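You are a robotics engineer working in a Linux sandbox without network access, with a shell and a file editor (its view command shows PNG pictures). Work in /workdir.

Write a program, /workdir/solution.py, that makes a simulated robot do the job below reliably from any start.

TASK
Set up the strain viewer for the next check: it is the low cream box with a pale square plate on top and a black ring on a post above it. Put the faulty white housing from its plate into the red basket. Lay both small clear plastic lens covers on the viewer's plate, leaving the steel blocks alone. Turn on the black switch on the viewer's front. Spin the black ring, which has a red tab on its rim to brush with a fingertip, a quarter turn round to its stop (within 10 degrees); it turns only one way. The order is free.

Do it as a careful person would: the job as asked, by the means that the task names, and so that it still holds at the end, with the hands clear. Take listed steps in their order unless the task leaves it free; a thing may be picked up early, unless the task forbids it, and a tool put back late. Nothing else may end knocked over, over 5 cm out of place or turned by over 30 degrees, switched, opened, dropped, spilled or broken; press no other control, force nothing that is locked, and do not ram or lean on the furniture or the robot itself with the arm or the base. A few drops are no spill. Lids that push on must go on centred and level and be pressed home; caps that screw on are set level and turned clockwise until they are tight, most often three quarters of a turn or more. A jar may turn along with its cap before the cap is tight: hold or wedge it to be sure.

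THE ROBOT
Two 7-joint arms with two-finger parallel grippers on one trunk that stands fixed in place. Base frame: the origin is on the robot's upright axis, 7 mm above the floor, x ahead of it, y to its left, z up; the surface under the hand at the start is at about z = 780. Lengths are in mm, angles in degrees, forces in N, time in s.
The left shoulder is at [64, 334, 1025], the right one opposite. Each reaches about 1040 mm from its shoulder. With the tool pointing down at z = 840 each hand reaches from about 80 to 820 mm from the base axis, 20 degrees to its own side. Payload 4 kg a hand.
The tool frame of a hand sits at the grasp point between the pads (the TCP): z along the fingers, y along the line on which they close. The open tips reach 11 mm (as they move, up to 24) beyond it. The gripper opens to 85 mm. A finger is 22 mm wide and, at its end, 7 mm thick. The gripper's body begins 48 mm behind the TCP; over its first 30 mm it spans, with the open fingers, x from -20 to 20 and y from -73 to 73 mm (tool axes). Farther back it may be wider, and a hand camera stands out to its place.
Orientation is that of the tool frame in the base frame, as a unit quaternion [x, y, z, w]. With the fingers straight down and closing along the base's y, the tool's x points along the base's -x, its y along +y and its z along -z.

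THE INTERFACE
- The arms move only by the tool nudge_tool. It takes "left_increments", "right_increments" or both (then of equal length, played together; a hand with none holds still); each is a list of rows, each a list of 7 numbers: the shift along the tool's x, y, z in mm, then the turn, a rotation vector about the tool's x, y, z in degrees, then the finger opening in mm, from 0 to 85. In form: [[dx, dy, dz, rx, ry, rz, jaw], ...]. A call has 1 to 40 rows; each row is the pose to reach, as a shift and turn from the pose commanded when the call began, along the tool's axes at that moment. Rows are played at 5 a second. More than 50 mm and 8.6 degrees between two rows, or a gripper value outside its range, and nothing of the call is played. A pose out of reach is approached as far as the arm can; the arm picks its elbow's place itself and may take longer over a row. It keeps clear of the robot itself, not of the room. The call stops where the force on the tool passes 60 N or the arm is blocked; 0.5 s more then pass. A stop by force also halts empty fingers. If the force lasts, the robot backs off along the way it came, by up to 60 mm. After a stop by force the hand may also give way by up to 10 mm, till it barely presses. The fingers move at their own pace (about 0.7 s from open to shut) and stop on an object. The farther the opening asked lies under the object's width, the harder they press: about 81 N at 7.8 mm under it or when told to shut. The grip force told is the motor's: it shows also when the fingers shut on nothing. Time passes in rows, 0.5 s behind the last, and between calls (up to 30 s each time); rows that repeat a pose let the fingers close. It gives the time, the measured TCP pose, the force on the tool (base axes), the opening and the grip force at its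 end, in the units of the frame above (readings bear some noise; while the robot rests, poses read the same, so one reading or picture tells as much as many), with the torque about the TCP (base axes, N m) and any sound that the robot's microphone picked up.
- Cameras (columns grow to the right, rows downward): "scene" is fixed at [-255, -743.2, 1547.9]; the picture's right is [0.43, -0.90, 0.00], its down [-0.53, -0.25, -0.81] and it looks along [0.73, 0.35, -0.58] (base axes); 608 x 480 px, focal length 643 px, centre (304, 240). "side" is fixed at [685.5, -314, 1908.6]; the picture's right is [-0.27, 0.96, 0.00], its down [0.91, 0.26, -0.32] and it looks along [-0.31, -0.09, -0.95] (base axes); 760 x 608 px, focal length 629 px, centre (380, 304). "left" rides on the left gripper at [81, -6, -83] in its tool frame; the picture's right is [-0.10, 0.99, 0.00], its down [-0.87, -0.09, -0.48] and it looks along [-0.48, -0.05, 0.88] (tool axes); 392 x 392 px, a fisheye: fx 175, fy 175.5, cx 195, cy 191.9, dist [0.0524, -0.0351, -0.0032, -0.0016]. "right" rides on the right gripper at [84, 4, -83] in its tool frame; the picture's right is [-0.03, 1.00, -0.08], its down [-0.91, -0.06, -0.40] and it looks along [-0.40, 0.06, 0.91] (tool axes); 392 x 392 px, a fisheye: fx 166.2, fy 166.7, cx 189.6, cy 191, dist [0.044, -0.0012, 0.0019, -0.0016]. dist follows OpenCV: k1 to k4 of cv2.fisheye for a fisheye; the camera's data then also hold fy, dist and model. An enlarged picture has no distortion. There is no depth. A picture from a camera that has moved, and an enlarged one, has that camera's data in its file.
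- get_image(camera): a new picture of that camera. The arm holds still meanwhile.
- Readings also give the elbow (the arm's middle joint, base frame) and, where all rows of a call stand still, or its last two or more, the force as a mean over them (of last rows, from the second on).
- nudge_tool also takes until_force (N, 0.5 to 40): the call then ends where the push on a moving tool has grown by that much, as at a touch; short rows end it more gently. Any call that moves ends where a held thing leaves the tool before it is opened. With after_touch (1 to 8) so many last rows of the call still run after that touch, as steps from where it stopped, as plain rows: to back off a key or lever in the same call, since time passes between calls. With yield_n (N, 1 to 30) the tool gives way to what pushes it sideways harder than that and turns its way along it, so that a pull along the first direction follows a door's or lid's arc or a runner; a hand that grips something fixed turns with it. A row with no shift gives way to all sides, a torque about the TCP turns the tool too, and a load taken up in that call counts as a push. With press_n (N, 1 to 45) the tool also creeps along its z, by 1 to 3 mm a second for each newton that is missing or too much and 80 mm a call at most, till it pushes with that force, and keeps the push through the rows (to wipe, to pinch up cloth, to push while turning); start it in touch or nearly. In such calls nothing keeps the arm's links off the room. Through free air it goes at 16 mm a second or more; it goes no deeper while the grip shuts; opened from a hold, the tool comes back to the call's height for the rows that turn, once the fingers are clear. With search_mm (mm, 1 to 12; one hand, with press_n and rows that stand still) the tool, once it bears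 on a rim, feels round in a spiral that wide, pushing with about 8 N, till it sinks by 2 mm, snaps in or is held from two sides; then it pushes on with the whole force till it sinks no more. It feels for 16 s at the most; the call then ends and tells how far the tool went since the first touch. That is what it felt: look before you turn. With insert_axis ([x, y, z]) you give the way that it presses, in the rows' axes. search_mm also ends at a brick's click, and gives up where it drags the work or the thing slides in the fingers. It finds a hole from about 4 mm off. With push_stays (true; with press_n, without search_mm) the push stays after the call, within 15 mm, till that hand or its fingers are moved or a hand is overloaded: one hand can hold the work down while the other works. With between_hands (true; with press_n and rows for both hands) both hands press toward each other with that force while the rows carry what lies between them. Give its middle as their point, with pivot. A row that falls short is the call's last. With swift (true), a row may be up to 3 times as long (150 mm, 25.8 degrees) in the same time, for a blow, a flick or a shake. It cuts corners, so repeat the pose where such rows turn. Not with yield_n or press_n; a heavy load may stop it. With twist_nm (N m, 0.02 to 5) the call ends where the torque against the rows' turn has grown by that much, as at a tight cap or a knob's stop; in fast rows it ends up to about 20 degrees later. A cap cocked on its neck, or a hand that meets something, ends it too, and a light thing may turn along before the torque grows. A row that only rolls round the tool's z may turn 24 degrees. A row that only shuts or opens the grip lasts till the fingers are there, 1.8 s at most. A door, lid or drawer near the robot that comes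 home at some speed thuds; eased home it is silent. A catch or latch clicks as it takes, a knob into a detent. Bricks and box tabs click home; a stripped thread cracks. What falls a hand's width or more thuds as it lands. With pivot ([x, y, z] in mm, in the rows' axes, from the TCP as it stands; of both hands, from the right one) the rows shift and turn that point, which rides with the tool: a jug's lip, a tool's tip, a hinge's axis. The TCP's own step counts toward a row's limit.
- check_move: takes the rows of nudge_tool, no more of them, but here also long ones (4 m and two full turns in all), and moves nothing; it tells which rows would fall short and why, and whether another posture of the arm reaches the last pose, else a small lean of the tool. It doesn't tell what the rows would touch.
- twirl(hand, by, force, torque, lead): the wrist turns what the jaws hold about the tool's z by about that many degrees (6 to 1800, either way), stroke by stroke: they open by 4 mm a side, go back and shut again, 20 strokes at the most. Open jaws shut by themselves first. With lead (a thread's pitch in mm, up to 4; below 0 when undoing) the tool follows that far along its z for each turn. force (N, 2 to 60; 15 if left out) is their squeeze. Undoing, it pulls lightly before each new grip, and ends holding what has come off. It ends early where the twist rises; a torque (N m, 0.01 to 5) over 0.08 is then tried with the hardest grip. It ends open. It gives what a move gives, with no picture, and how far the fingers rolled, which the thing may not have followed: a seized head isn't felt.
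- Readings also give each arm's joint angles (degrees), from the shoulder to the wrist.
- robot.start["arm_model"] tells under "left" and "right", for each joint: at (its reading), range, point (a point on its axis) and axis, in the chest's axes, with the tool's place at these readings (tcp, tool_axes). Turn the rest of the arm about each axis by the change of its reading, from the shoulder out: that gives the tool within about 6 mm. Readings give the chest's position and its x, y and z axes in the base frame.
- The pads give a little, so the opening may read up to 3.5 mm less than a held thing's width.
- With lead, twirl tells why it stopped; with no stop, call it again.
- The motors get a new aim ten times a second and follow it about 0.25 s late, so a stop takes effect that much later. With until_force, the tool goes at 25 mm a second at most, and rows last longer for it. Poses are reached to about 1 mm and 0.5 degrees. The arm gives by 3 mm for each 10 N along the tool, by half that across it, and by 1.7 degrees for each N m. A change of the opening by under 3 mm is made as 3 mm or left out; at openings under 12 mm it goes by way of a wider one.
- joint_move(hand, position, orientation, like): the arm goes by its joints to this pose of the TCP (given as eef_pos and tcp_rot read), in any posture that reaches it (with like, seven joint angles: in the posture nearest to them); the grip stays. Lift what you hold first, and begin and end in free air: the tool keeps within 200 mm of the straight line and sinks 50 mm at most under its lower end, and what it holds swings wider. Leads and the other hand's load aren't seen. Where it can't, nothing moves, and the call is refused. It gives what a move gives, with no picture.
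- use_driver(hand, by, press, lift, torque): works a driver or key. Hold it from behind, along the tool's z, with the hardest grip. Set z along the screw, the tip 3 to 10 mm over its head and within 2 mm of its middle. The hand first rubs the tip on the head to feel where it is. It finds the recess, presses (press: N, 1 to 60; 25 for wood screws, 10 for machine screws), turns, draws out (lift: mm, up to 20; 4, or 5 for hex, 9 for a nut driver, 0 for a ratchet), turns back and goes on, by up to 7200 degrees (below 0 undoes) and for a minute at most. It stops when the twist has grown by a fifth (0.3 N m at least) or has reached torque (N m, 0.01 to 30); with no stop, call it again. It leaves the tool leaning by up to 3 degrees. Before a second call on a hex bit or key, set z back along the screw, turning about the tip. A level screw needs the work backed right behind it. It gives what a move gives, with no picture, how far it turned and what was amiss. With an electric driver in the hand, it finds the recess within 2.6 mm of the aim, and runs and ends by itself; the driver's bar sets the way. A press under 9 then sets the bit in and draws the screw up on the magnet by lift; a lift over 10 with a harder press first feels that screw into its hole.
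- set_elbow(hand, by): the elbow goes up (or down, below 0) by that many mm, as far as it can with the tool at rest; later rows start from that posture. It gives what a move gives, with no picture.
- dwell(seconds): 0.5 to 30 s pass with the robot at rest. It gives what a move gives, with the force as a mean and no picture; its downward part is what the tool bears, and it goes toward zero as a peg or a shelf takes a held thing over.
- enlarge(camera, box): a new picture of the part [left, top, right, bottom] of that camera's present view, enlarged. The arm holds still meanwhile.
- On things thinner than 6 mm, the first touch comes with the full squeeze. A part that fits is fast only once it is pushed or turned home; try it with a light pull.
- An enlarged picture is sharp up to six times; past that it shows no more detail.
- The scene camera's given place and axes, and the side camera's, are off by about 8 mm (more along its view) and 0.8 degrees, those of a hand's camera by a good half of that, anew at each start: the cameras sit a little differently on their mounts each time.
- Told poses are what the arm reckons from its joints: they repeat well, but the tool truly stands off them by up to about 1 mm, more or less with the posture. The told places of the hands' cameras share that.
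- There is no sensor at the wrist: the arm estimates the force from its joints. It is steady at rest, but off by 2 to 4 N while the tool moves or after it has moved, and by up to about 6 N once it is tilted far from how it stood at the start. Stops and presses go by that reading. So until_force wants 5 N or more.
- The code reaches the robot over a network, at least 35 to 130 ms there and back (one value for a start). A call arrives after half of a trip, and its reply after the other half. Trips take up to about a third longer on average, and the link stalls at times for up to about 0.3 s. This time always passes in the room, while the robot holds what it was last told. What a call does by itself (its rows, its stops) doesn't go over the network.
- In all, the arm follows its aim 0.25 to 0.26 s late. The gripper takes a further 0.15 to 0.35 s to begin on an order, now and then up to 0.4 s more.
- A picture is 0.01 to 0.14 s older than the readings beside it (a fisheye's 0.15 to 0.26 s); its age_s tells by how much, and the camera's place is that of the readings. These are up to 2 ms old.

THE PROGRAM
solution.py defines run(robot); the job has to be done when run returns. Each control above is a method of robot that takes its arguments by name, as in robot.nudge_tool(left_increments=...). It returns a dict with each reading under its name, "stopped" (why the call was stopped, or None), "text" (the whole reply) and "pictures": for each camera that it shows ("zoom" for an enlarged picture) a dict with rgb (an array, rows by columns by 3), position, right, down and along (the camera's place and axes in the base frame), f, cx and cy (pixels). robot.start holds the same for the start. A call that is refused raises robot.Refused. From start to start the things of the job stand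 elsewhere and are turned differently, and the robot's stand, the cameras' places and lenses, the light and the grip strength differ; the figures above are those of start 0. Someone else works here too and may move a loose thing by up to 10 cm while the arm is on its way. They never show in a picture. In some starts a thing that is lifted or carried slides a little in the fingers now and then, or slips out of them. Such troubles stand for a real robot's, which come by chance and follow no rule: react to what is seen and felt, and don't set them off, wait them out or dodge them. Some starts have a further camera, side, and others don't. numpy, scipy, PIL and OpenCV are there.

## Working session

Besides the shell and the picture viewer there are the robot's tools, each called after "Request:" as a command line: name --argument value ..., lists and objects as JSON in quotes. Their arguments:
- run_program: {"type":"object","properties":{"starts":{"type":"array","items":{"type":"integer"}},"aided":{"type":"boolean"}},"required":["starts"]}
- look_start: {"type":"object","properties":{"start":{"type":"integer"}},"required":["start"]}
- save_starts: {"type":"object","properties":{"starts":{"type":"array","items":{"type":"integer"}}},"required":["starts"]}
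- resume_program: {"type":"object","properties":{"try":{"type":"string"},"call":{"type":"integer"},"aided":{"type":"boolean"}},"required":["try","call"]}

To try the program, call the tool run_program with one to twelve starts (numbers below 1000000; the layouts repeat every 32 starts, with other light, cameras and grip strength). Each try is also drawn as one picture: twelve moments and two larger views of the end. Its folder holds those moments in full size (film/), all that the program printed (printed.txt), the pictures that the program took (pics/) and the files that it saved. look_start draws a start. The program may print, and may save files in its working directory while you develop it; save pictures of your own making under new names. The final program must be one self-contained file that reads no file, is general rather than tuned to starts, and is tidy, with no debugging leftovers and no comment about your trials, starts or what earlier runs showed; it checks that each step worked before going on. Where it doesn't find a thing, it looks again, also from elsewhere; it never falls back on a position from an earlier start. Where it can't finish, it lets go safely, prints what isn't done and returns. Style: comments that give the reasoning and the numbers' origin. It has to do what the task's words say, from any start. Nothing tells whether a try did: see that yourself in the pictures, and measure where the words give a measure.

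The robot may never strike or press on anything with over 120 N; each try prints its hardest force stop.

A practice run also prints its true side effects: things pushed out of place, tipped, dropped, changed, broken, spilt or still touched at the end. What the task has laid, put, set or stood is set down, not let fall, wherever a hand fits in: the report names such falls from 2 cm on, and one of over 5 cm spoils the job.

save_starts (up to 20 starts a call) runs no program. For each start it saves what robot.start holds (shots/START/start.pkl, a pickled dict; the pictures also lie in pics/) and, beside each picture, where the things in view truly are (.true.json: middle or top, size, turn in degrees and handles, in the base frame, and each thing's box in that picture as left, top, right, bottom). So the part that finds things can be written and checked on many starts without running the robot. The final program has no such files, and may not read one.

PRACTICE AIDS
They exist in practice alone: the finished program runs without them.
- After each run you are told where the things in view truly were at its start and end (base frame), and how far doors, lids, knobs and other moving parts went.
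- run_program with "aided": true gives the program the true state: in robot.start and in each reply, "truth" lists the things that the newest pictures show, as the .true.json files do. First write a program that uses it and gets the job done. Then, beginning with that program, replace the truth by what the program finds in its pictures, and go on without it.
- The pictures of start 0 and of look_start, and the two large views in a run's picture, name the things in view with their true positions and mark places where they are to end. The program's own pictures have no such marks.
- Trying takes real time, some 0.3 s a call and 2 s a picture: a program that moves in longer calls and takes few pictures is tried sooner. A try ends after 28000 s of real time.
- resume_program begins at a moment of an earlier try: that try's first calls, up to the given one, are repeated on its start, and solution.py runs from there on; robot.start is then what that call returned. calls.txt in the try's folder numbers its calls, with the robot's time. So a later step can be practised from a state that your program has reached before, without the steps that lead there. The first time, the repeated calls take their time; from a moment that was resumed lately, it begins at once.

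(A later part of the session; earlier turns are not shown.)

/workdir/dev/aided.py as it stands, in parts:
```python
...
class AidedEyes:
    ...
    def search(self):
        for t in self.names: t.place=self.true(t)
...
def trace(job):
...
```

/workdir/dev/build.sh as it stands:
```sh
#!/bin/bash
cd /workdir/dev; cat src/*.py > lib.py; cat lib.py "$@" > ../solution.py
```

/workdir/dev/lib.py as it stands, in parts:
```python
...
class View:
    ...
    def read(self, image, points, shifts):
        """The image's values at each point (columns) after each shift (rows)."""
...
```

```bash
cd /workdir/dev; cp -r src src_033; cat > ck2.sh <<'E'
#!/bin/bash
# only the remarkable lines
for d in /workdir/runs/$1*; do echo "== $(basename $d)"; grep -E "find_viewer False|find_near False|find_anywhere False|plan_push|plan_transfer None|[0-9][0-9] tiles|thud|out of reach" $d/trace.txt | cut -c1-130 | head -${2:-8}; done
E
chmod +x ck2.sh; ./ck2.sh 033; grep -v -E "measure_viewer|  !|set_jaw" ../runs/033_start320/trace.txt | cut -c1-130 | head -50
```

```text
== 033_start311
0 #1 find_viewer True  11 tiles [0.75, 0.75, 0.75, 0.75] cpu 16
50 #28 find_anywhere True lens at [324.3 220.6   0.1] yaw 79 sh 0 11 tiles [0.81, 0.7, 0.36, 0.23] cpu 12
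== 033_start312
0 #1 find_viewer True  11 tiles [0.56, 0.56, 0.56, 0.56] cpu 6
36 #32 find_anywhere True lens at [253.8 161.1   0. ] yaw 118 sh 0 11 tiles [0.71, 0.69, 0.19, 0.17] cpu 11
== 033_start313
0 #1 find_viewer True  11 tiles [0.58, 0.58, 0.58, 0.58] cpu 8
36 #32 find_anywhere True lens at [278.2 140.2   0. ] yaw 21 sh 0 11 tiles [0.81, 0.73, 0.23, 0.22] cpu 11
72 #37 plan_transfer None  cpu 1
72 #37 plan_transfer None  cpu 1
72 #37 plan_push [27.2 -9.7 91.9]  cpu 7
== 033_start314
0 #1 find_viewer True  11 tiles [0.63, 0.63, 0.63, 0.63] cpu 9
36 #64 find_anywhere True lens at [-103.2 -265.    -0. ] yaw 145 sh 0 39 tiles [0.46, 0.44, 0.42, 0.39] cpu 44
149 #75 find_near False hous at [52.2  1.7 92.5] yaw 303 sh 0 [0.04, 0.27] cpu 2
== 033_start315
0 #1 find_viewer True  11 tiles [0.63, 0.63, 0.62, 0.62] cpu 7
39 #56 find_anywhere True lens at [322.4  50.5   0. ] yaw 189 sh 0 37 tiles [0.51, 0.5, 0.4, 0.26] cpu 36
96 #61 plan_transfer None  cpu 2
== 033_start316
0 #1 find_viewer True  11 tiles [0.65, 0.65, 0.65, 0.65] cpu 12
37 #28 find_anywhere True lens at [191.3 129.1   0. ] yaw 12 sh 0 11 tiles [0.53, 0.49, 0.26, 0.23] cpu 13
== 033_start317
0 #1 find_viewer True  11 tiles [0.68, 0.68, 0.68, 0.68] cpu 13
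40 #37 find_anywhere True lens at [176.7 231.1   0. ] yaw 68 sh 0 11 tiles [0.83, 0.71, 0.22, 0.2] cpu 13
== 033_start318
0 #1 find_viewer True  11 tiles [0.63, 0.63, 0.63, 0.63] cpu 5
== 033_start319
0 #1 find_viewer True  11 tiles [0.53, 0.53, 0.53, 0.52] cpu 8
37 #32 find_anywhere True lens at [187.  241.5   0. ] yaw 151 sh 0 11 tiles [0.76, 0.74, 0.23, 0.21] cpu 11
== 033_start320
0 #1 find_viewer True  11 tiles [0.65, 0.65, 0.64, 0.64] cpu 7
33 #63 find_anywhere False  43 tiles [0.29, 0.28, 0.23, 0.21] cpu 46
225 #83 find_near False lens at [-0.  0. 92.] yaw 3 sh 0 [0.03, 0.06] cpu 2
225 #131 find_anywhere True lens at [222.5 175.    0. ] yaw 12 sh 0 40 tiles [0.46, 0.41, 0.37, 0.26] cpu 35
== 033_start321
0 #1 find_viewer True  11 tiles [0.56, 0.56, 0.56, 0.56] cpu 9
== 033_start322
0 #1 find_viewer True  11 tiles [0.7, 0.7, 0.7, 0.7] cpu 14
37 #50 find_anywhere True lens at [354.2 175.6   0. ] yaw 38 sh 0 17 tiles [0.68, 0.62, 0.25, 0.18] cpu 19
0 #1 find_viewer True  11 tiles [0.65, 0.65, 0.64, 0.64] cpu 7
33 #11 find_near True bask at [-19.6 321.1   0.3] yaw 145 sh 0 [0.78] cpu 0
33 #11 find_anywhere True bask at [-19.6 321.1   0.3] yaw 145 sh 0 [0.59, 0.78] cpu 1
33 #13 find_near True hous at [-66.6  51.   92. ] yaw 88 sh 0 [0.66] cpu 1
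33 #13 find_anywhere True hous at [-66.6  51.   92. ] yaw 88 sh 0 [0.56, 0.66] cpu 3
33 #17 find_near True lens at [ 108.4 -183.4    0. ] yaw 103 sh 0 [0.75] cpu 1
33 #17 find_anywhere True lens at [ 108.4 -183.4    0. ] yaw 103 sh 0 [0.11, 0.02, 0.71, 0.75] cpu 4
33 #63 find_anywhere False  43 tiles [0.29, 0.28, 0.23, 0.21] cpu 46
33 #64 confirm True bask at [-19.4 321.1   0.4] yaw 145 sh 0 [0.76] cpu 0
33 #65 confirm True hous at [-66.4  51.1  92. ] yaw 88 sh 0 [0.68] cpu 0
99 #68 find_near True hous at [-66.3  51.   92. ] yaw 88 sh 0 [0.66] cpu 1
99 #68 plan_transfer 9.8 tilt 37 w 46  cpu 5
115 #69 confirm True hous at [-66.   51.4  91.6] yaw 88 sh 0 [0.5] cpu 0
120 #69 stroke 0.4  cpu 0
142 #70 confirm True bask at [-18.  322.6  -0.6] yaw 145 sh 0 [0.36] cpu 0
148 #70 stroke 2.9  cpu 0
160 #72 find_near True hous at [-19.6 320.    3.6] yaw 235 sh 0 [0.81] cpu 1
160 #73 confirm True lens at [ 108.2 -183.4    0.1] yaw 102 sh 0 [0.73] cpu 0
168 #75 find_near True lens at [ 108.1 -183.8    0.1] yaw 103 sh 0 [0.64] cpu 1
168 #75 plan_transfer 6.8 tilt 44 w 51  cpu 13
189 #76 confirm True lens at [ 108.2 -183.9    0. ] yaw 103 sh 0 [0.54] cpu 0
193 #76 stroke 0.4  cpu 0
210 #76 stroke 5.2  cpu 0
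220 #79 find_near True lens at [-28.8 -28.2  92. ] yaw 135 sh 0 [0.58] cpu 1
225 #83 find_near False lens at [-0.  0. 92.] yaw 3 sh 0 [0.03, 0.06] cpu 2
225 #131 find_near True lens at [222.5 175.    0. ] yaw 12 sh 0 [0.41, 0.46] cpu 1
225 #131 find_anywhere True lens at [222.5 175.    0. ] yaw 12 sh 0 40 tiles [0.46, 0.41, 0.37, 0.26] cpu 35
279 #134 find_near True lens at [223.  175.1   0.1] yaw 13 sh 0 [0.75] cpu 1
279 #134 plan_transfer 7.5 tilt 37 w 51  cpu 19
309 #135 confirm True lens at [223.2 174.9  -0.4] yaw 13 sh 0 [0.68] cpu 0
314 #135 stroke 0.3  cpu 0
330 #135 stroke 5.2  cpu 0
341 #138 find_near True lens at [29.7 30.1 92. ] yaw 330 sh 0 [0.58] cpu 1
341 #139 confirm True bask at [-18.9 321.9   0. ] yaw 145 sh 0 [0.48] cpu 0
341 #140 confirm True hous at [-20.  319.8   3.8] yaw 235 sh 0 [0.79] cpu 0
341 #141 confirm True lens at [-28.7 -28.2  91.8] yaw 135 sh 0 [0.51] cpu 0
341 #142 confirm True lens at [29.7 30.1 91.9] yaw 330 sh 0 [0.6] cpu 0
341 #143 ring_turn 0.9 true [] [0.75] cpu 0
355 #143 stroke 0.2  cpu 0
372 #144 ring_turn 89.9 true [] [0.81] cpu 0
372 #144 switch_turn None true []  cpu 0
381 #146 switch_turn -0.0 true [] [0.72] cpu 0
392 #146 stroke 0.6  cpu 0
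404 #146 switch_turn None true []  cpu 0
412 #148 switch_turn 90.1 true [] [0.6] cpu 0
412 #149 ring_turn 90.0 true [] [0.82] cpu 0
412 #150 switch_turn 90.1 true [] [0.61] cpu 0
```

```bash
cd /workdir/dev; cat drop.py; echo; cat glare.py; cat one.py
```

```text
# ---- development only: let each thing fall once, somewhere on its first carry ----
_travel=Job.travel; _done=set()
def travel(self,planner,options):
    if len(planner.load) and self.cur not in _done:
        rg=np.random.default_rng([len(_done),int(abs(self.scene.viewer.x*1000))]); _done.add(self.cur); route=planner.route; share=rg.uniform(0.1,0.95)
        def cut(*a):
            r=route(*a)
            if not r: return r
            way=r.postures; L=np.cumsum([0,*np.abs(np.diff(way,axis=0)).max(1)]); s=share*L[-1]; i=np.searchsorted(L,s)
            return r._replace(postures=[*way[:i],way[i-1]+(way[i]-way[i-1])*(s-L[i-1])/(L[i]-L[i-1])])
        planner.route=cut; _travel(self,planner,options)
        j=self.body.jaw[self.arm]; self.body.set_jaw(self.arm,j+14); self.body.set_jaw(self.arm,j)
        raise Trouble(f'TEST DROP {self.cur.kind.name} at {self.scene.viewer.to_model(self.body.tool(self.arm)[:3,3]).round()}')
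    return _travel(self,planner,options)
Job.travel=travel; _carry=Job.carry
def carry(self,thing,*a): self.cur=thing; return _carry(self,thing,*a)
Job.carry=carry



# ---- development: synthetic overexposure of the hand cameras or of the fixed camera ----
run_dbg=run
def run(robot):
    P=robot.start['pictures']; which=('left','right') if int(robot.start['right_eef_pos'][0])%2 else ('scene',)
    gain={}
    print('glare on',which)
    class R:
        Refused=robot.Refused
        def __getattr__(s,n): return getattr(robot,n)
        def enlarge(s,camera,box):
            r=robot.enlarge(camera=camera,box=box)
            if camera in which:
                z=r['pictures']['zoom']; g=gain.setdefault(camera,290/np.percentile(z['rgb'].mean(2),75))
                z['rgb']=np.clip(z['rgb']*g,0,255).astype(np.uint8)
            return r
    run_dbg(R())
import sys
a=sys.argv[1:]; sys.argv=['x']; exec(open('st.py').read().split("if __name__")[0])
for spec in a:
    mode,n,k,seed=spec.split(':'); job,t,spots=build(mode,int(n),int(k),int(seed)); sc=job.scene
    pp=job.plan_push
    def plan(t):
        o,g=pp(t); P=o[0].stroke.poses[2]; z=-sc.viewer.axes.T@P[:3,2]; w=unit(g.foot-t.place.foot)
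        print('   push',sc.viewer.to_model(t.place.foot).round(),'->',sc.viewer.to_model(g.foot).round(),len(o),f'cost {o[0].cost:.1f} lean {np.degrees(np.arctan2(z[1],z[0])):.0f} tilt {np.degrees(np.arccos(z[2])):.0f} y.w {P[:3,1]@w:.2f} z {P[2,3]-t.place.z:.0f}'); return o,g
    job.plan_push=plan
    t0=time.time(); print(spec,solve(job,t,spots),round(time.time()-t0),flush=True)
```

```bash
cd /workdir/dev; ./build.sh dbg.py drop.py; sed -i 's/find_viewer False|/find_viewer False|/; s/ \$d\/trace.txt | cut/ $d\/trace.txt | grep -v -E "find_viewer True| 1[0-9] tiles" | cut/' ck2.sh; cat ck2.sh
```

```text
#!/bin/bash
# only the remarkable lines
for d in /workdir/runs/$1*; do echo "== $(basename $d)"; grep -E "find_viewer False|find_near False|find_anywhere False|plan_push|plan_transfer None|[0-9][0-9] tiles|thud|out of reach" $d/trace.txt | grep -v -E "find_viewer True| 1[0-9] tiles" | cut -c1-130 | head -${2:-8}; done
```

Request:
run_program --starts '[323,324,325,326,327,328,329,330,331,332,333,334]' --aided true

```text
start 323: the program ran to its end; ended at 2090 s after 2037 calls; force stops 0; side effects: sample lens on the floor; sample lens was dropped, not set down; picture: runs/034_start323/film.png
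truly, at the start (base frame, mm): faulty housing middle [499.0, -473.0, 948.0], turned -49.0 degrees; reject basket middle [859.0, -626.0, 874.0], turned -175.0 degrees; sample lens cover middle [671.0, -264.0, 851.0], turned 17.0 degrees; strain viewer stage top [567.0, -481.0, 938.0], turned 135.0 degrees; dull lens cover middle [397.0, -626.0, 851.0], turned -111.0 degrees; strain viewer switch middle [650.0, -398.0, 896.0], turned to 0.0 degrees (shut 0.0, open 90.0); strain viewer filter ring middle [572.0, -475.0, 1136.0], turned to 0.0 degrees (shut 0.0, open 90.0); force test stand down button middle [525.0, 520.0, 924.0], slid to -0.0 (shut 0.0, open 4.0); force test stand crosshead middle [469.0, 701.0, 1176.0], slid to 0.0 (shut 0.0, open 114.0)
truly, at the end (base frame, mm): 
truly, parts that move: strain viewer switch turns from 0 (shut) to 90 (open) degrees: 0 at the start, 0 to 0 on the way, 0 at the end; strain viewer filter ring turns from 0 (shut) to 90 (open) degrees: 0 at the start, 0 to 0 on the way, 0 at the end; force test stand down button slides from 0 (shut) to 4 (open) mm: -0 at the start, -0 to -0 on the way, -0 at the end; force test stand crosshead slides from 0 (shut) to 114 (open) mm: 0 at the start, 0 to 0 on the way, 0 at the end; test bench third drawer slides from 0 (shut) to 356 (open) mm: 0 at the start, 0 to 0 on the way, 0 at the end; thickness gauge plunger slides from 0 (shut) to 46 (open) mm: -0 at the start, -0 to -0 on the way, -0 at the end
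Trying again: TEST DROP housing at [ 40. 251. 137.].
Trying again: TEST DROP lens cover at [-101.  -14.  140.].
Could not lay one lens cover on the plate: the lens cover isn't to be found.
Trying again: TEST DROP lens cover at [151.  83. 134.].
Could not lay one lens cover on the plate: the lens cover isn't to be found.
Could not turn on the switch: the arm finds no free way there.
Could not turn on the switch: the arm finds no free way there.
Not done: lay one lens cover on the plate; turn on the switch.

start 324: the program ran to its end; ended at 579 s after 321 calls; force stops 0; side effects: none; picture: runs/034_start324/film.png
truly, at the start (base frame, mm): faulty housing middle [539.0, -435.0, 964.0], turned 16.0 degrees; reject basket middle [316.0, -64.0, 890.0], turned 111.0 degrees; sample lens cover middle [561.0, -668.0, 866.0], turned -132.0 degrees; strain viewer stage top [510.0, -489.0, 954.0], turned -88.0 degrees; dull lens cover middle [727.0, -273.0, 866.0], turned 48.0 degrees; strain viewer switch middle [392.0, -494.0, 912.0], turned to 0.0 degrees (shut 0.0, open 90.0); strain viewer filter ring middle [502.0, -489.0, 1154.0], turned to 0.0 degrees (shut 0.0, open 90.0); light booth light selector middle [472.0, 428.0, 1327.0], turned to 0.0 degrees (shut 0.0, open 120.0); thickness gauge plunger middle [470.0, 83.0, 1122.0], slid to -0.0 (shut 0.0, open 47.0); colour record sheet middle [322.0, 578.0, 858.0], its own corners [[236.0, 678.0, 858.0], [263.0, 460.0, 858.0], [408.0, 479.0, 858.0], [381.0, 696.0, 858.0]], 100% lying open
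truly, at the end (base frame, mm): 
truly, parts that move: strain viewer switch turns from 0 (shut) to 90 (open) degrees: 0 at the start, 0 to 0 on the way, 0 at the end; strain viewer filter ring turns from 0 (shut) to 90 (open) degrees: 0 at the start, 0 to 0 on the way, 0 at the end; light booth light selector turns from 0 (shut) to 120 (open) degrees: 0 at the start, 0 to 0 on the way, 0 at the end; thickness gauge plunger slides from 0 (shut) to 47 (open) mm: -0 at the start, -0 to -0 on the way, -0 at the end; test bench third drawer slides from 0 (shut) to 359 (open) mm: 0 at the start, 0 to 0 on the way, 0 at the end
Trying again: TEST DROP housing at [-37. 173. 130.].
Trying again: the fingers missed the lens cover.
Trying again: TEST DROP lens cover at [131. -93. 128.].
Trying again: TEST DROP lens cover at [182. 184.  65.].
The strain viewer is set up.

start 325: the program ran to its end; ended at 2012 s after 1830 calls; force stops 0; side effects: sample lens on the floor; sample lens was dropped, not set down; short shot was dropped, not set down; faulty housing was let fall 7 cm into its place; picture: runs/034_start325/film.png
truly, at the start (base frame, mm): faulty housing middle [583.0, -384.0, 869.0], turned -6.0 degrees; reject basket middle [398.0, -159.0, 801.0], turned 9.0 degrees; sample lens cover middle [443.0, -605.0, 780.0], turned 51.0 degrees; strain viewer stage top [529.0, -448.0, 860.0], turned -84.0 degrees; dull lens cover middle [877.0, -226.0, 780.0], turned -66.0 degrees; strain viewer switch middle [422.0, -460.0, 822.0], turned to 0.0 degrees (shut 0.0, open 90.0); strain viewer filter ring middle [522.0, -449.0, 1042.0], turned to 0.0 degrees (shut 0.0, open 90.0); thickness gauge plunger middle [456.0, 69.0, 1012.0],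 slid to -0.0 (shut 0.0, open 43.0)
truly, at the end (base frame, mm): 
truly, parts that move: strain viewer switch turns from 0 (shut) to 90 (open) degrees: 0 at the start, 0 to 0 on the way, 0 at the end; strain viewer filter ring turns from 0 (shut) to 90 (open) degrees: 0 at the start, 0 to 0 on the way, 0 at the end; thickness gauge plunger slides from 0 (shut) to 43 (open) mm: -0 at the start, -0 to -0 on the way, -0 at the end; test bench third drawer slides from 0 (shut) to 327 (open) mm: 0 at the start, 0 to 0 on the way, 0 at the end
Trying again: TEST DROP housing at [-76. 308. 113.].
Trying again: TEST DROP lens cover at [ -64. -112.  145.].
Could not lay one lens cover on the plate: the lens cover isn't to be found.
Trying again: TEST DROP lens cover at [185. 153.  87.].
Could not lay one lens cover on the plate: the lens cover isn't to be found.
Not done: lay one lens cover on the plate.

start 326: the program ran to its end; ended at 704 s after 352 calls; force stops 0; side effects: none; picture: runs/034_start326/film.png
truly, at the start (base frame, mm): faulty housing middle [721.0, -526.0, 967.0], turned -101.0 degrees; reject basket middle [496.0, -287.0, 892.0], turned 14.0 degrees; sample lens cover middle [480.0, -650.0, 868.0], turned 95.0 degrees; strain viewer stage top [669.0, -545.0, 957.0], turned -84.0 degrees; dull lens cover middle [782.0, -298.0, 868.0], turned -13.0 degrees; strain viewer switch middle [550.0, -558.0, 915.0], turned to 0.0 degrees (shut 0.0, open 90.0); strain viewer filter ring middle [661.0, -546.0, 1158.0], turned to 0.0 degrees (shut 0.0, open 90.0); light booth light selector middle [566.0, 374.0, 1333.0], turned to 0.0 degrees (shut 0.0, open 120.0); colour record sheet middle [405.0, 515.0, 860.0], its own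 corners [[311.0, 609.0, 860.0], [354.0, 393.0, 860.0], [498.0, 421.0, 860.0], [455.0, 638.0, 860.0]], 100% lying open; thickness gauge plunger middle [588.0, 28.0, 1126.0], slid to -0.0 (shut 0.0, open 47.0)
truly, at the end (base frame, mm): faulty housing middle [493.0, -284.0, 874.0], turned 120.0 degrees; reject basket middle [496.0, -287.0, 892.0], turned 14.0 degrees; sample lens cover middle [642.0, -578.0, 965.0], turned 111.0 degrees; strain viewer stage top [669.0, -545.0, 957.0], turned -84.0 degrees; dull lens cover middle [696.0, -512.0, 965.0], turned -174.0 degrees; strain viewer switch middle [550.0, -558.0, 915.0], turned to 90.0 degrees (shut 0.0, open 90.0); strain viewer filter ring middle [664.0, -548.0, 1158.0], turned to 90.0 degrees (shut 0.0, open 90.0); light booth light selector middle [566.0, 374.0, 1333.0], turned to 0.0 degrees (shut 0.0, open 120.0); colour record sheet middle [405.0, 515.0, 860.0], its own corners [[311.0, 609.0, 860.0], [354.0, 393.0, 860.0], [498.0, 421.0, 860.0], [455.0, 638.0, 860.0]], 100% lying open; thickness gauge plunger middle [588.0, 28.0, 1126.0], slid to -0.0 (shut 0.0, open 47.0)
truly, parts that move: strain viewer switch turns from 0 (shut) to 90 (open) degrees: 0 at the start, 0 to 90 on the way, 90 at the end; strain viewer filter ring turns from 0 (shut) to 90 (open) degrees: 0 at the start, 0 to 90 on the way, 90 at the end; light booth light selector turns from 0 (shut) to 120 (open) degrees: 0 at the start, 0 to 0 on the way, 0 at the end; thickness gauge plunger slides from 0 (shut) to 47 (open) mm: -0 at the start, -0 to -0 on the way, -0 at the end; test bench third drawer slides from 0 (shut) to 362 (open) mm: 0 at the start, 0 to 0 on the way, 0 at the end
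Trying again: TEST DROP housing at [ -8. 130. 144.].
Trying again: TEST DROP lens cover at [-151.  -29.  102.].
Trying again: TEST DROP lens cover at [ 65. 110. 135.].
The strain viewer is set up.

start 327: the program ran to its end; ended at 557 s after 299 calls; force stops 0; side effects: none; picture: runs/034_start327/film.png
truly, at the start (base frame, mm): faulty housing middle [686.0, -536.0, 877.0], turned 136.0 degrees; reject basket middle [594.0, -269.0, 809.0], turned 31.0 degrees; sample lens cover middle [693.0, -747.0, 787.0], turned 114.0 degrees; strain viewer stage top [643.0, -584.0, 868.0], turned -86.0 degrees; dull lens cover middle [824.0, -577.0, 787.0], turned 5.0 degrees; strain viewer switch middle [535.0, -592.0, 829.0], turned to 0.0 degrees (shut 0.0, open 90.0); strain viewer filter ring middle [636.0, -584.0, 1051.0], turned to 0.0 degrees (shut 0.0, open 90.0); thickness gauge plunger middle [587.0, -62.0, 1021.0], slid to -0.0 (shut 0.0, open 43.0); light booth light selector middle [577.0, 252.0, 1209.0], turned to 0.0 degrees (shut 0.0, open 120.0)
truly, at the end (base frame, mm): faulty housing middle [595.0, -268.0, 792.0], turned 121.0 degrees; reject basket middle [594.0, -269.0, 809.0], turned 31.0 degrees; sample lens cover middle [618.0, -613.0, 875.0], turned 139.0 degrees; strain viewer stage top [643.0, -584.0, 868.0], turned -86.0 degrees; dull lens cover middle [668.0, -555.0, 875.0], turned -103.0 degrees; strain viewer switch middle [535.0, -592.0, 829.0], turned to 90.0 degrees (shut 0.0, open 90.0); strain viewer filter ring middle [638.0, -586.0, 1051.0], turned to 90.0 degrees (shut 0.0, open 90.0); light booth light selector middle [577.0, 252.0, 1209.0], turned to 0.0 degrees (shut 0.0, open 120.0);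 colour record sheet middle [435.0, 385.0, 780.0], its own corners [[353.0, 473.0, 780.0], [385.0, 275.0, 780.0], [517.0, 297.0, 780.0], [484.0, 494.0, 780.0]], 100% lying open
truly, parts that move: strain viewer switch turns from 0 (shut) to 90 (open) degrees: 0 at the start, 0 to 90 on the way, 90 at the end; strain viewer filter ring turns from 0 (shut) to 90 (open) degrees: 0 at the start, 0 to 90 on the way, 90 at the end; thickness gauge plunger slides from 0 (shut) to 43 (open) mm: -0 at the start, -0 to -0 on the way, -0 at the end; light booth light selector turns from 0 (shut) to 120 (open) degrees: 0 at the start, 0 to 0 on the way, 0 at the end; test bench third drawer slides from 0 (shut) to 328 (open) mm: 0 at the start, 0 to 0 on the way, 0 at the end
Trying again: TEST DROP housing at [ 32. 202. 133.].
Trying again: TEST DROP lens cover at [141. 125.  97.].
Trying again: TEST DROP lens cover at [   9. -166.   88.].
The strain viewer is set up.

start 328: the program ran to its end; ended at 2069 s after 1900 calls; force stops 0; side effects: sample lens on the floor; sample lens was dropped, not set down; picture: runs/034_start328/film.png
truly, at the start (base frame, mm): faulty housing middle [444.0, -672.0, 958.0], turned -30.0 degrees; reject basket middle [323.0, -277.0, 883.0], turned -88.0 degrees; sample lens cover middle [278.0, -647.0, 860.0], turned 139.0 degrees; strain viewer stage top [489.0, -603.0, 947.0], turned -91.0 degrees; dull lens cover middle [850.0, -319.0, 860.0], turned -31.0 degrees; strain viewer switch middle [372.0, -602.0, 906.0], turned to 0.0 degrees (shut 0.0, open 90.0); strain viewer filter ring middle [481.0, -603.0, 1146.0], turned to 0.0 degrees (shut 0.0, open 90.0); colour record sheet middle [355.0, 466.0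, 852.0], its own corners [[274.0, 569.0, 852.0], [291.0, 352.0, 852.0], [436.0, 363.0, 852.0], [419.0, 580.0, 852.0]], 100% lying open; thickness gauge plunger middle [477.0, -33.0, 1114.0], slid to -0.0 (shut 0.0, open 47.0)
truly, at the end (base frame, mm): faulty housing middle [321.0, -276.0, 865.0], turned -178.0 degrees; reject basket middle [321.0, -281.0, 883.0], turned -90.0 degrees; sample lens cover middle [-218.0, -356.0, 10.0], turned -161.0 degrees; strain viewer stage top [489.0, -603.0, 947.0], turned -91.0 degrees; dull lens cover middle [460.0, -574.0, 955.0], turned -90.0 degrees; strain viewer switch middle [372.0, -602.0, 906.0], turned to 90.0 degrees (shut 0.0, open 90.0); strain viewer filter ring middle [484.0, -606.0, 1146.0], turned to 90.0 degrees (shut 0.0, open 90.0); colour record sheet middle [355.0, 466.0, 852.0], its own corners [[274.0, 569.0, 852.0], [291.0, 352.0, 852.0], [436.0, 363.0, 852.0], [419.0, 580.0, 852.0]], 100% lying open; thickness gauge plunger middle [477.0, -33.0, 1114.0], slid to -0.0 (shut 0.0, open 47.0)
truly, parts that move: strain viewer switch turns from 0 (shut) to 90 (open) degrees: 0 at the start, 0 to 90 on the way, 90 at the end; strain viewer filter ring turns from 0 (shut) to 90 (open) degrees: 0 at the start, 0 to 90 on the way, 90 at the end; thickness gauge plunger slides from 0 (shut) to 47 (open) mm: -0 at the start, -0 to -0 on the way, -0 at the end; test bench third drawer slides from 0 (shut) to 357 (open) mm: 0 at the start, 0 to 0 on the way, -0 at the end; light booth light selector turns from 0 (shut) to 120 (open) degrees: 0 at the start, 0 to 0 on the way, 0 at the end
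Trying again: TEST DROP housing at [-115.  210.  139.].
Trying again: TEST DROP lens cover at [-138.  -32.  132.].
Could not lay one lens cover on the plate: the lens cover isn't to be found.
Trying again: TEST DROP lens cover at [ 49.  49. 145.].
Could not lay one lens cover on the plate: the lens cover isn't to be found.
Not done: lay one lens cover on the plate.

start 329: the program ran to its end; ended at 1094 s after 651 calls; force stops 0; side effects: none; picture: runs/034_start329/film.png
truly, at the start (base frame, mm): faulty housing middle [571.0, -580.0, 989.0], turned -110.0 degrees; reject basket middle [449.0, -197.0, 913.0], turned -1.0 degrees; sample lens cover middle [594.0, -769.0, 888.0], turned 62.0 degrees; strain viewer stage top [623.0, -505.0, 978.0], turned -85.0 degrees; dull lens cover middle [889.0, -331.0, 888.0], turned -160.0 degrees; strain viewer switch middle [502.0, -515.0, 936.0], turned to 0.0 degrees (shut 0.0, open 90.0); strain viewer filter ring middle [615.0, -506.0, 1184.0], turned to 0.0 degrees (shut 0.0, open 90.0); thickness gauge plunger middle [557.0, 80.0, 1150.0], slid to -0.0 (shut 0.0, open 48.0); colour record sheet middle [383.0, 581.0, 880.0], its own corners [[291.0, 679.0, 880.0], [329.0, 458.0, 880.0], [476.0, 483.0, 880.0], [438.0, 704.0, 880.0]], 100% lying open
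truly, at the end (base frame, mm): faulty housing middle [449.0, -198.0, 894.0], turned 59.0 degrees; reject basket middle [449.0, -197.0, 913.0], turned -1.0 degrees; sample lens cover middle [594.0, -539.0, 987.0], turned 140.0 degrees; strain viewer stage top [623.0, -505.0, 978.0], turned -85.0 degrees; dull lens cover middle [652.0, -473.0, 987.0], turned 120.0 degrees; strain viewer switch middle [502.0, -515.0, 936.0], turned to 90.0 degrees (shut 0.0, open 90.0); strain viewer filter ring middle [618.0, -508.0, 1184.0], turned to 90.0 degrees (shut 0.0, open 90.0); thickness gauge plunger middle [557.0, 80.0, 1150.0], slid to -0.0 (shut 0.0, open 48.0); colour record sheet middle [383.0, 581.0, 880.0], its own corners [[291.0, 679.0, 880.0], [329.0, 458.0, 880.0], [476.0, 483.0, 880.0], [438.0, 704.0, 880.0]], 100% lying open
truly, parts that move: strain viewer switch turns from 0 (shut) to 90 (open) degrees: 0 at the start, 0 to 90 on the way, 90 at the end; strain viewer filter ring turns from 0 (shut) to 90 (open) degrees: 0 at the start, 0 to 90 on the way, 90 at the end; thickness gauge plunger slides from 0 (shut) to 48 (open) mm: -0 at the start, -0 to -0 on the way, -0 at the end; light booth light selector turns from 0 (shut) to 120 (open) degrees: 0 at the start, 0 to 0 on the way, 0 at the end; test bench third drawer slides from 0 (shut) to 369 (open) mm: 0 at the start, 0 to 0 on the way, 0 at the end
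Trying again: TEST DROP housing at [-82.  66. 159.].
Could not put the faulty housing into the basket: the hand can't get at the housing.
Trying again: TEST DROP lens cover at [208. 168.  48.].
Trying again: the lens cover isn't seen where it was.
Trying again: the fingers missed the lens cover.
Trying again: TEST DROP lens cover at [-41. -18. 138.].
The strain viewer is set up.

start 330: the program ran to its end; ended at 1819 s after 1711 calls; force stops 0; side effects: sample lens on the floor; sample lens was dropped, not set down; faulty housing was let fall 5 cm into its place; picture: runs/034_start330/film.png
truly, at the start (base frame, mm): faulty housing middle [474.0, -502.0, 895.0], turned 116.0 degrees; reject basket middle [396.0, -274.0, 826.0], turned -86.0 degrees; sample lens cover middle [277.0, -590.0, 804.0], turned -166.0 degrees; strain viewer stage top [494.0, -562.0, 885.0], turned -89.0 degrees; dull lens cover middle [692.0, -521.0, 804.0], turned -81.0 degrees; strain viewer switch middle [385.0, -564.0, 846.0], turned to 0.0 degrees (shut 0.0, open 90.0); strain viewer filter ring middle [487.0, -562.0, 1071.0], turned to 0.0 degrees (shut 0.0, open 90.0); thickness gauge plunger middle [468.0, -31.0, 1040.0], slid to -0.0 (shut 0.0, open 43.0)
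truly, at the end (base frame, mm): faulty housing middle [395.0, -274.0, 809.0], turned 34.0 degrees; reject basket middle [396.0, -274.0, 826.0], turned -86.0 degrees; sample lens cover middle [-460.0, -839.0, 11.0], turned -116.0 degrees; strain viewer stage top [494.0, -562.0, 885.0], turned -89.0 degrees; dull lens cover middle [465.0, -535.0, 893.0], turned -134.0 degrees; strain viewer switch middle [385.0, -564.0, 846.0], turned to 90.0 degrees (shut 0.0, open 90.0); strain viewer filter ring middle [489.0, -564.0, 1071.0], turned to 90.0 degrees (shut 0.0, open 90.0); light booth light selector middle [476.0, 288.0, 1231.0], turned to 0.0 degrees (shut 0.0, open 120.0)
truly, parts that move: strain viewer switch turns from 0 (shut) to 90 (open) degrees: 0 at the start, 0 to 90 on the way, 90 at the end; strain viewer filter ring turns from 0 (shut) to 90 (open) degrees: 0 at the start, 0 to 90 on the way, 90 at the end; thickness gauge plunger slides from 0 (shut) to 43 (open) mm: -0 at the start, -0 to -0 on the way, -0 at the end; test bench third drawer slides from 0 (shut) to 333 (open) mm: 0 at the start, 0 to 0 on the way, 0 at the end; light booth light selector turns from 0 (shut) to 120 (open) degrees: 0 at the start, 0 to 0 on the way, 0 at the end
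Trying again: TEST DROP housing at [-86. 239. 108.].
Trying again: TEST DROP lens cover at [138.  78. 128.].
Trying again: TEST DROP lens cover at [-94. -60. 133.].
Could not lay the other lens cover on the plate: the lens cover isn't to be found.
Could not lay the other lens cover on the plate: the lens cover isn't to be found.
Not done: lay the other lens cover on the plate.

start 331: the program ran to its end; ended at 2038 s after 1882 calls; force stops 0; side effects: sample lens on the floor; sample lens was dropped, not set down; picture: runs/034_start331/film.png
truly, at the start (base frame, mm): faulty housing middle [512.0, -566.0, 877.0], turned 158.0 degrees; reject basket middle [398.0, -351.0, 809.0], turned 154.0 degrees; sample lens cover middle [339.0, -721.0, 788.0], turned 86.0 degrees; strain viewer stage top [518.0, -613.0, 868.0], turned -87.0 degrees; dull lens cover middle [801.0, -510.0, 788.0], turned -112.0 degrees; strain viewer switch middle [410.0, -618.0, 830.0], turned to 0.0 degrees (shut 0.0, open 90.0); strain viewer filter ring middle [510.0, -613.0, 1051.0], turned to 0.0 degrees (shut 0.0, open 90.0); thickness gauge plunger middle [477.0, -91.0, 1021.0], slid to -0.0 (shut 0.0, open 43.0); light booth light selector middle [476.0, 223.0, 1209.0], turned to 0.0 degrees (shut 0.0, open 120.0)
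truly, at the end (base frame, mm): faulty housing middle [400.0, -349.0, 793.0], turned -126.0 degrees; reject basket middle [398.0, -351.0, 809.0], turned 154.0 degrees; sample lens cover middle [-312.0, -1272.0, 8.0], turned 99.0 degrees; strain viewer stage top [518.0, -613.0, 868.0], turned -87.0 degrees; dull lens cover middle [543.0, -584.0, 876.0], turned 168.0 degrees; strain viewer switch middle [410.0, -618.0, 830.0], turned to 90.0 degrees (shut 0.0, open 90.0); strain viewer filter ring middle [513.0, -615.0, 1051.0], turned to 90.0 degrees (shut 0.0, open 90.0); colour chip middle [301.0, 729.0, 786.0], turned -84.0 degrees; colour chip middle [377.0, 733.0, 786.0], turned -90.0 degrees
truly, parts that move: strain viewer switch turns from 0 (shut) to 90 (open) degrees: 0 at the start, 0 to 90 on the way, 90 at the end; strain viewer filter ring turns from 0 (shut) to 90 (open) degrees: 0 at the start, 0 to 90 on the way, 90 at the end; thickness gauge plunger slides from 0 (shut) to 43 (open) mm: -0 at the start, -0 to -0 on the way, -0 at the end; light booth light selector turns from 0 (shut) to 120 (open) degrees: 0 at the start, 0 to 0 on the way, 0 at the end; test bench third drawer slides from 0 (shut) to 328 (open) mm: 0 at the start, 0 to 0 on the way, -0 at the end
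Trying again: TEST DROP housing at [ -3. 149. 144.].
Trying again: TEST DROP lens cover at [-118.  -59.  147.].
Could not lay one lens cover on the plate: the lens cover isn't to be found.
Trying again: TEST DROP lens cover at [265.  91.  62.].
Could not lay one lens cover on the plate: the lens cover isn't to be found.
Not done: lay one lens cover on the plate.

start 332: the program ran to its end; ended at 1244 s after 550 calls; force stops 0; side effects: none; picture: runs/034_start332/film.png
truly, at the start (base frame, mm): faulty housing middle [439.0, -612.0, 855.0], turned 172.0 degrees; reject basket middle [416.0, -371.0, 789.0], turned 10.0 degrees; sample lens cover middle [336.0, -785.0, 768.0], turned -53.0 degrees; strain viewer stage top [493.0, -637.0, 846.0], turned -96.0 degrees; dull lens cover middle [706.0, -528.0, 768.0], turned 72.0 degrees; strain viewer switch middle [388.0, -626.0, 809.0], turned to 0.0 degrees (shut 0.0, open 90.0); strain viewer filter ring middle [486.0, -636.0, 1024.0], turned to 0.0 degrees (shut 0.0, open 90.0); thickness gauge plunger middle [527.0, -127.0, 995.0], slid to -0.0 (shut 0.0, open 42.0)
truly, at the end (base frame, mm): faulty housing middle [416.0, -370.0, 773.0], turned -52.0 degrees; reject basket middle [416.0, -371.0, 789.0], turned 10.0 degrees; sample lens cover middle [517.0, -666.0, 853.0], turned -36.0 degrees; strain viewer stage top [493.0, -637.0, 846.0], turned -96.0 degrees; dull lens cover middle [521.0, -612.0, 853.0], turned 57.0 degrees; strain viewer switch middle [388.0, -626.0, 809.0], turned to 90.0 degrees (shut 0.0, open 90.0); strain viewer filter ring middle [488.0, -639.0, 1024.0], turned to 90.0 degrees (shut 0.0, open 90.0); colour record sheet middle [457.0, 328.0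, 761.0], its own corners [[393.0, 426.0, 761.0], [391.0, 231.0, 761.0], [521.0, 230.0, 761.0], [523.0, 425.0, 761.0]], 100% lying open
truly, parts that move: strain viewer switch turns from 0 (shut) to 90 (open) degrees: 0 at the start, 0 to 90 on the way, 90 at the end; strain viewer filter ring turns from 0 (shut) to 90 (open) degrees: 0 at the start, 0 to 90 on the way, 90 at the end; thickness gauge plunger slides from 0 (shut) to 42 (open) mm: -0 at the start, -0 to -0 on the way, -0 at the end; test bench third drawer slides from 0 (shut) to 320 (open) mm: 0 at the start, 0 to 0 on the way, 0 at the end
Trying again: the housing isn't seen where it was.
Trying again: TEST DROP housing at [-110.  136.  137.].
Could not put the faulty housing into the basket: the housing didn't get there in eight tries.
Trying again: TEST DROP lens cover at [-63. -79. 140.].
Trying again: TEST DROP lens cover at [201. 143.  62.].
The strain viewer is set up.

start 333: the program ran to its end; ended at 918 s after 630 calls; force stops 0; side effects: none; picture: runs/034_start333/film.png
truly, at the start (base frame, mm): faulty housing middle [547.0, -574.0, 878.0], turned -101.0 degrees; reject basket middle [431.0, -288.0, 809.0], turned 164.0 degrees; sample lens cover middle [329.0, -846.0, 788.0], turned -25.0 degrees; strain viewer stage top [511.0, -613.0, 868.0], turned -92.0 degrees; dull lens cover middle [758.0, -458.0, 788.0], turned -20.0 degrees; strain viewer switch middle [403.0, -609.0, 830.0], turned to 0.0 degrees (shut 0.0, open 90.0); strain viewer filter ring middle [504.0, -613.0, 1053.0], turned to 0.0 degrees (shut 0.0, open 90.0); thickness gauge plunger middle [517.0, -83.0, 1023.0], slid to -0.0 (shut 0.0, open 43.0); light booth light selector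 middle [544.0, 234.0, 1213.0], turned to 0.0 degrees (shut 0.0, open 120.0)
truly, at the end (base frame, mm): faulty housing middle [431.0, -282.0, 792.0], turned -106.0 degrees; reject basket middle [432.0, -287.0, 809.0], turned 164.0 degrees; sample lens cover middle [485.0, -585.0, 876.0], turned 28.0 degrees; strain viewer stage top [511.0, -613.0, 868.0], turned -92.0 degrees; dull lens cover middle [538.0, -642.0, 876.0], turned 72.0 degrees; strain viewer switch middle [403.0, -609.0, 830.0], turned to 90.0 degrees (shut 0.0, open 90.0); strain viewer filter ring middle [506.0, -615.0, 1053.0], turned to 90.0 degrees (shut 0.0, open 90.0); light booth light selector middle [544.0, 234.0, 1213.0], turned to 0.0 degrees (shut 0.0, open 120.0); colour record sheet middle [418.0, 384.0, 780.0], its own corners [[346.0, 481.0, 780.0], [355.0, 279.0, 780.0], [490.0, 286.0, 780.0], [480.0, 488.0, 780.0]], 100% lying open
truly, parts that move: strain viewer switch turns from 0 (shut) to 90 (open) degrees: 0 at the start, 0 to 90 on the way, 90 at the end; strain viewer filter ring turns from 0 (shut) to 90 (open) degrees: 0 at the start, 0 to 90 on the way, 90 at the end; thickness gauge plunger slides from 0 (shut) to 43 (open) mm: -0 at the start, -0 to -0 on the way, -0 at the end; light booth light selector turns from 0 (shut) to 120 (open) degrees: 0 at the start, 0 to 0 on the way, 0 at the end; test bench third drawer slides from 0 (shut) to 332 (open) mm: 0 at the start, 0 to 0 on the way, 0 at the end
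Trying again: the housing isn't seen where it was.
Trying again: TEST DROP housing at [ 30. 167. 133.].
Trying again: TEST DROP lens cover at [-35. -56. 159.].
Trying again: TEST DROP lens cover at [224. 132.  62.].
The strain viewer is set up.

start 334: the program ran to its end; ended at 1870 s after 1736 calls; force stops 0; side effects: sample lens on the floor; sample lens was dropped, not set down; picture: runs/034_start334/film.png
truly, at the start (base frame, mm): faulty housing middle [528.0, -744.0, 850.0], turned 99.0 degrees; reject basket middle [420.0, -461.0, 784.0], turned 104.0 degrees; sample lens cover middle [542.0, -874.0, 764.0], turned 122.0 degrees; strain viewer stage top [524.0, -703.0, 841.0], turned -95.0 degrees; dull lens cover middle [730.0, -686.0, 764.0], turned 160.0 degrees; strain viewer switch middle [420.0, -694.0, 804.0], turned to 0.0 degrees (shut 0.0, open 90.0); strain viewer filter ring middle [517.0, -702.0, 1019.0], turned to 0.0 degrees (shut 0.0, open 90.0); thickness gauge plunger middle [554.0, -196.0, 990.0], slid to -0.0 (shut 0.0, open 42.0)
truly, at the end (base frame, mm): faulty housing middle [419.0, -465.0, 768.0], turned 35.0 degrees; reject basket middle [420.0, -461.0, 784.0], turned 104.0 degrees; sample lens cover middle [428.0, -1477.0, 7.0], turned -147.0 degrees; strain viewer stage top [524.0, -703.0, 841.0], turned -95.0 degrees; dull lens cover middle [499.0, -675.0, 849.0], turned -5.0 degrees; strain viewer switch middle [420.0, -694.0, 804.0], turned to 90.0 degrees (shut 0.0, open 90.0); strain viewer filter ring middle [519.0, -705.0, 1019.0], turned to 90.0 degrees (shut 0.0, open 90.0); thickness gauge plunger middle [554.0, -196.0, 990.0], slid to -0.0 (shut 0.0, open 42.0); colour record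 sheet middle [482.0, 256.0, 757.0], its own corners [[418.0, 353.0, 756.0], [417.0, 159.0, 757.0], [546.0, 158.0, 756.0], [547.0, 352.0, 756.0]], 100% lying open
truly, parts that move: strain viewer switch turns from 0 (shut) to 90 (open) degrees: 0 at the start, 0 to 90 on the way, 90 at the end; strain viewer filter ring turns from 0 (shut) to 90 (open) degrees: 0 at the start, 0 to 90 on the way, 90 at the end; thickness gauge plunger slides from 0 (shut) to 42 (open) mm: -0 at the start, -0 to -0 on the way, -0 at the end; test bench third drawer slides from 0 (shut) to 318 (open) mm: 0 at the start, 0 to 0 on the way, 0 at the end; light booth light selector turns from 0 (shut) to 120 (open) degrees: -0 at the start, -0 to -0 on the way, -0 at the end
Trying again: TEST DROP housing at [-16. 154. 139.].
Trying again: TEST DROP lens cover at [ -17. -133.  138.].
Could not lay one lens cover on the plate: the lens cover isn't to be found.
Trying again: TEST DROP lens cover at [ 90.  52. 145.].
Could not lay one lens cover on the plate: the lens cover isn't to be found.
Not done: lay one lens cover on the plate.
```

```bash
cd /workdir/dev; cat > e.py <<'E'
import glob,re
n=0;rows=[]
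for d in sorted(glob.glob('/workdir/runs/0[23]*')):
    try: L=open(d+'/trace.txt').read().split('\n'); P=open(d+'/printed.txt').read()
    except Exception: continue
    if 'TEST DROP' in P: continue
    n+=1
    for i,l in enumerate(L):
        if 'left the tool' in l:
            b=[x for x in L[:i] if 'find_near True' in x and 'bask' not in x][-1]; k=b.split()[4]
            a=[x for x in L[i:] if 'find_near True '+k in x][:1]
            f=lambda s:re.search(r'at (\[.*?\]).*sh (\d)',s).groups()
            rows.append((d[14:],k,f(b),a and f(a[0])))
print(n,'runs',len(rows),'slips')
for r in rows: print(*r)
E
python3 e.py; python3 -c "import mujoco" ; python3 -c "import pybullet"
```

```text
75 runs 6 slips
030_start207 lens ('[220.2 121.2   0.4]', '0') ('[201.9 -36.9  -0.1]', '2')
032_start308 hous ('[-62.9  24.8  91.8]', '0') ('[ 23.8 263.    3.6]', '0')
033_start313 hous ('[27.1 -9.5 91.9]', '0') ('[-129.8  295.5    3.8]', '0')
033_start313 hous ('[-129.8  295.5    3.8]', '0') ('[-119.1  275.8    3.8]', '0')
033_start313 hous ('[-119.1  275.8    3.8]', '0') ('[-116.3  271.2    3.9]', '0')
033_start321 lens ('[-49.8 205.6   0. ]', '0') ('[  6.1 157.8   0.1]', '0')
Traceback (most recent call last):
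  File "<string>", line 1, in <module>
    import pybullet
ModuleNotFoundError: No module named 'pybullet'
```

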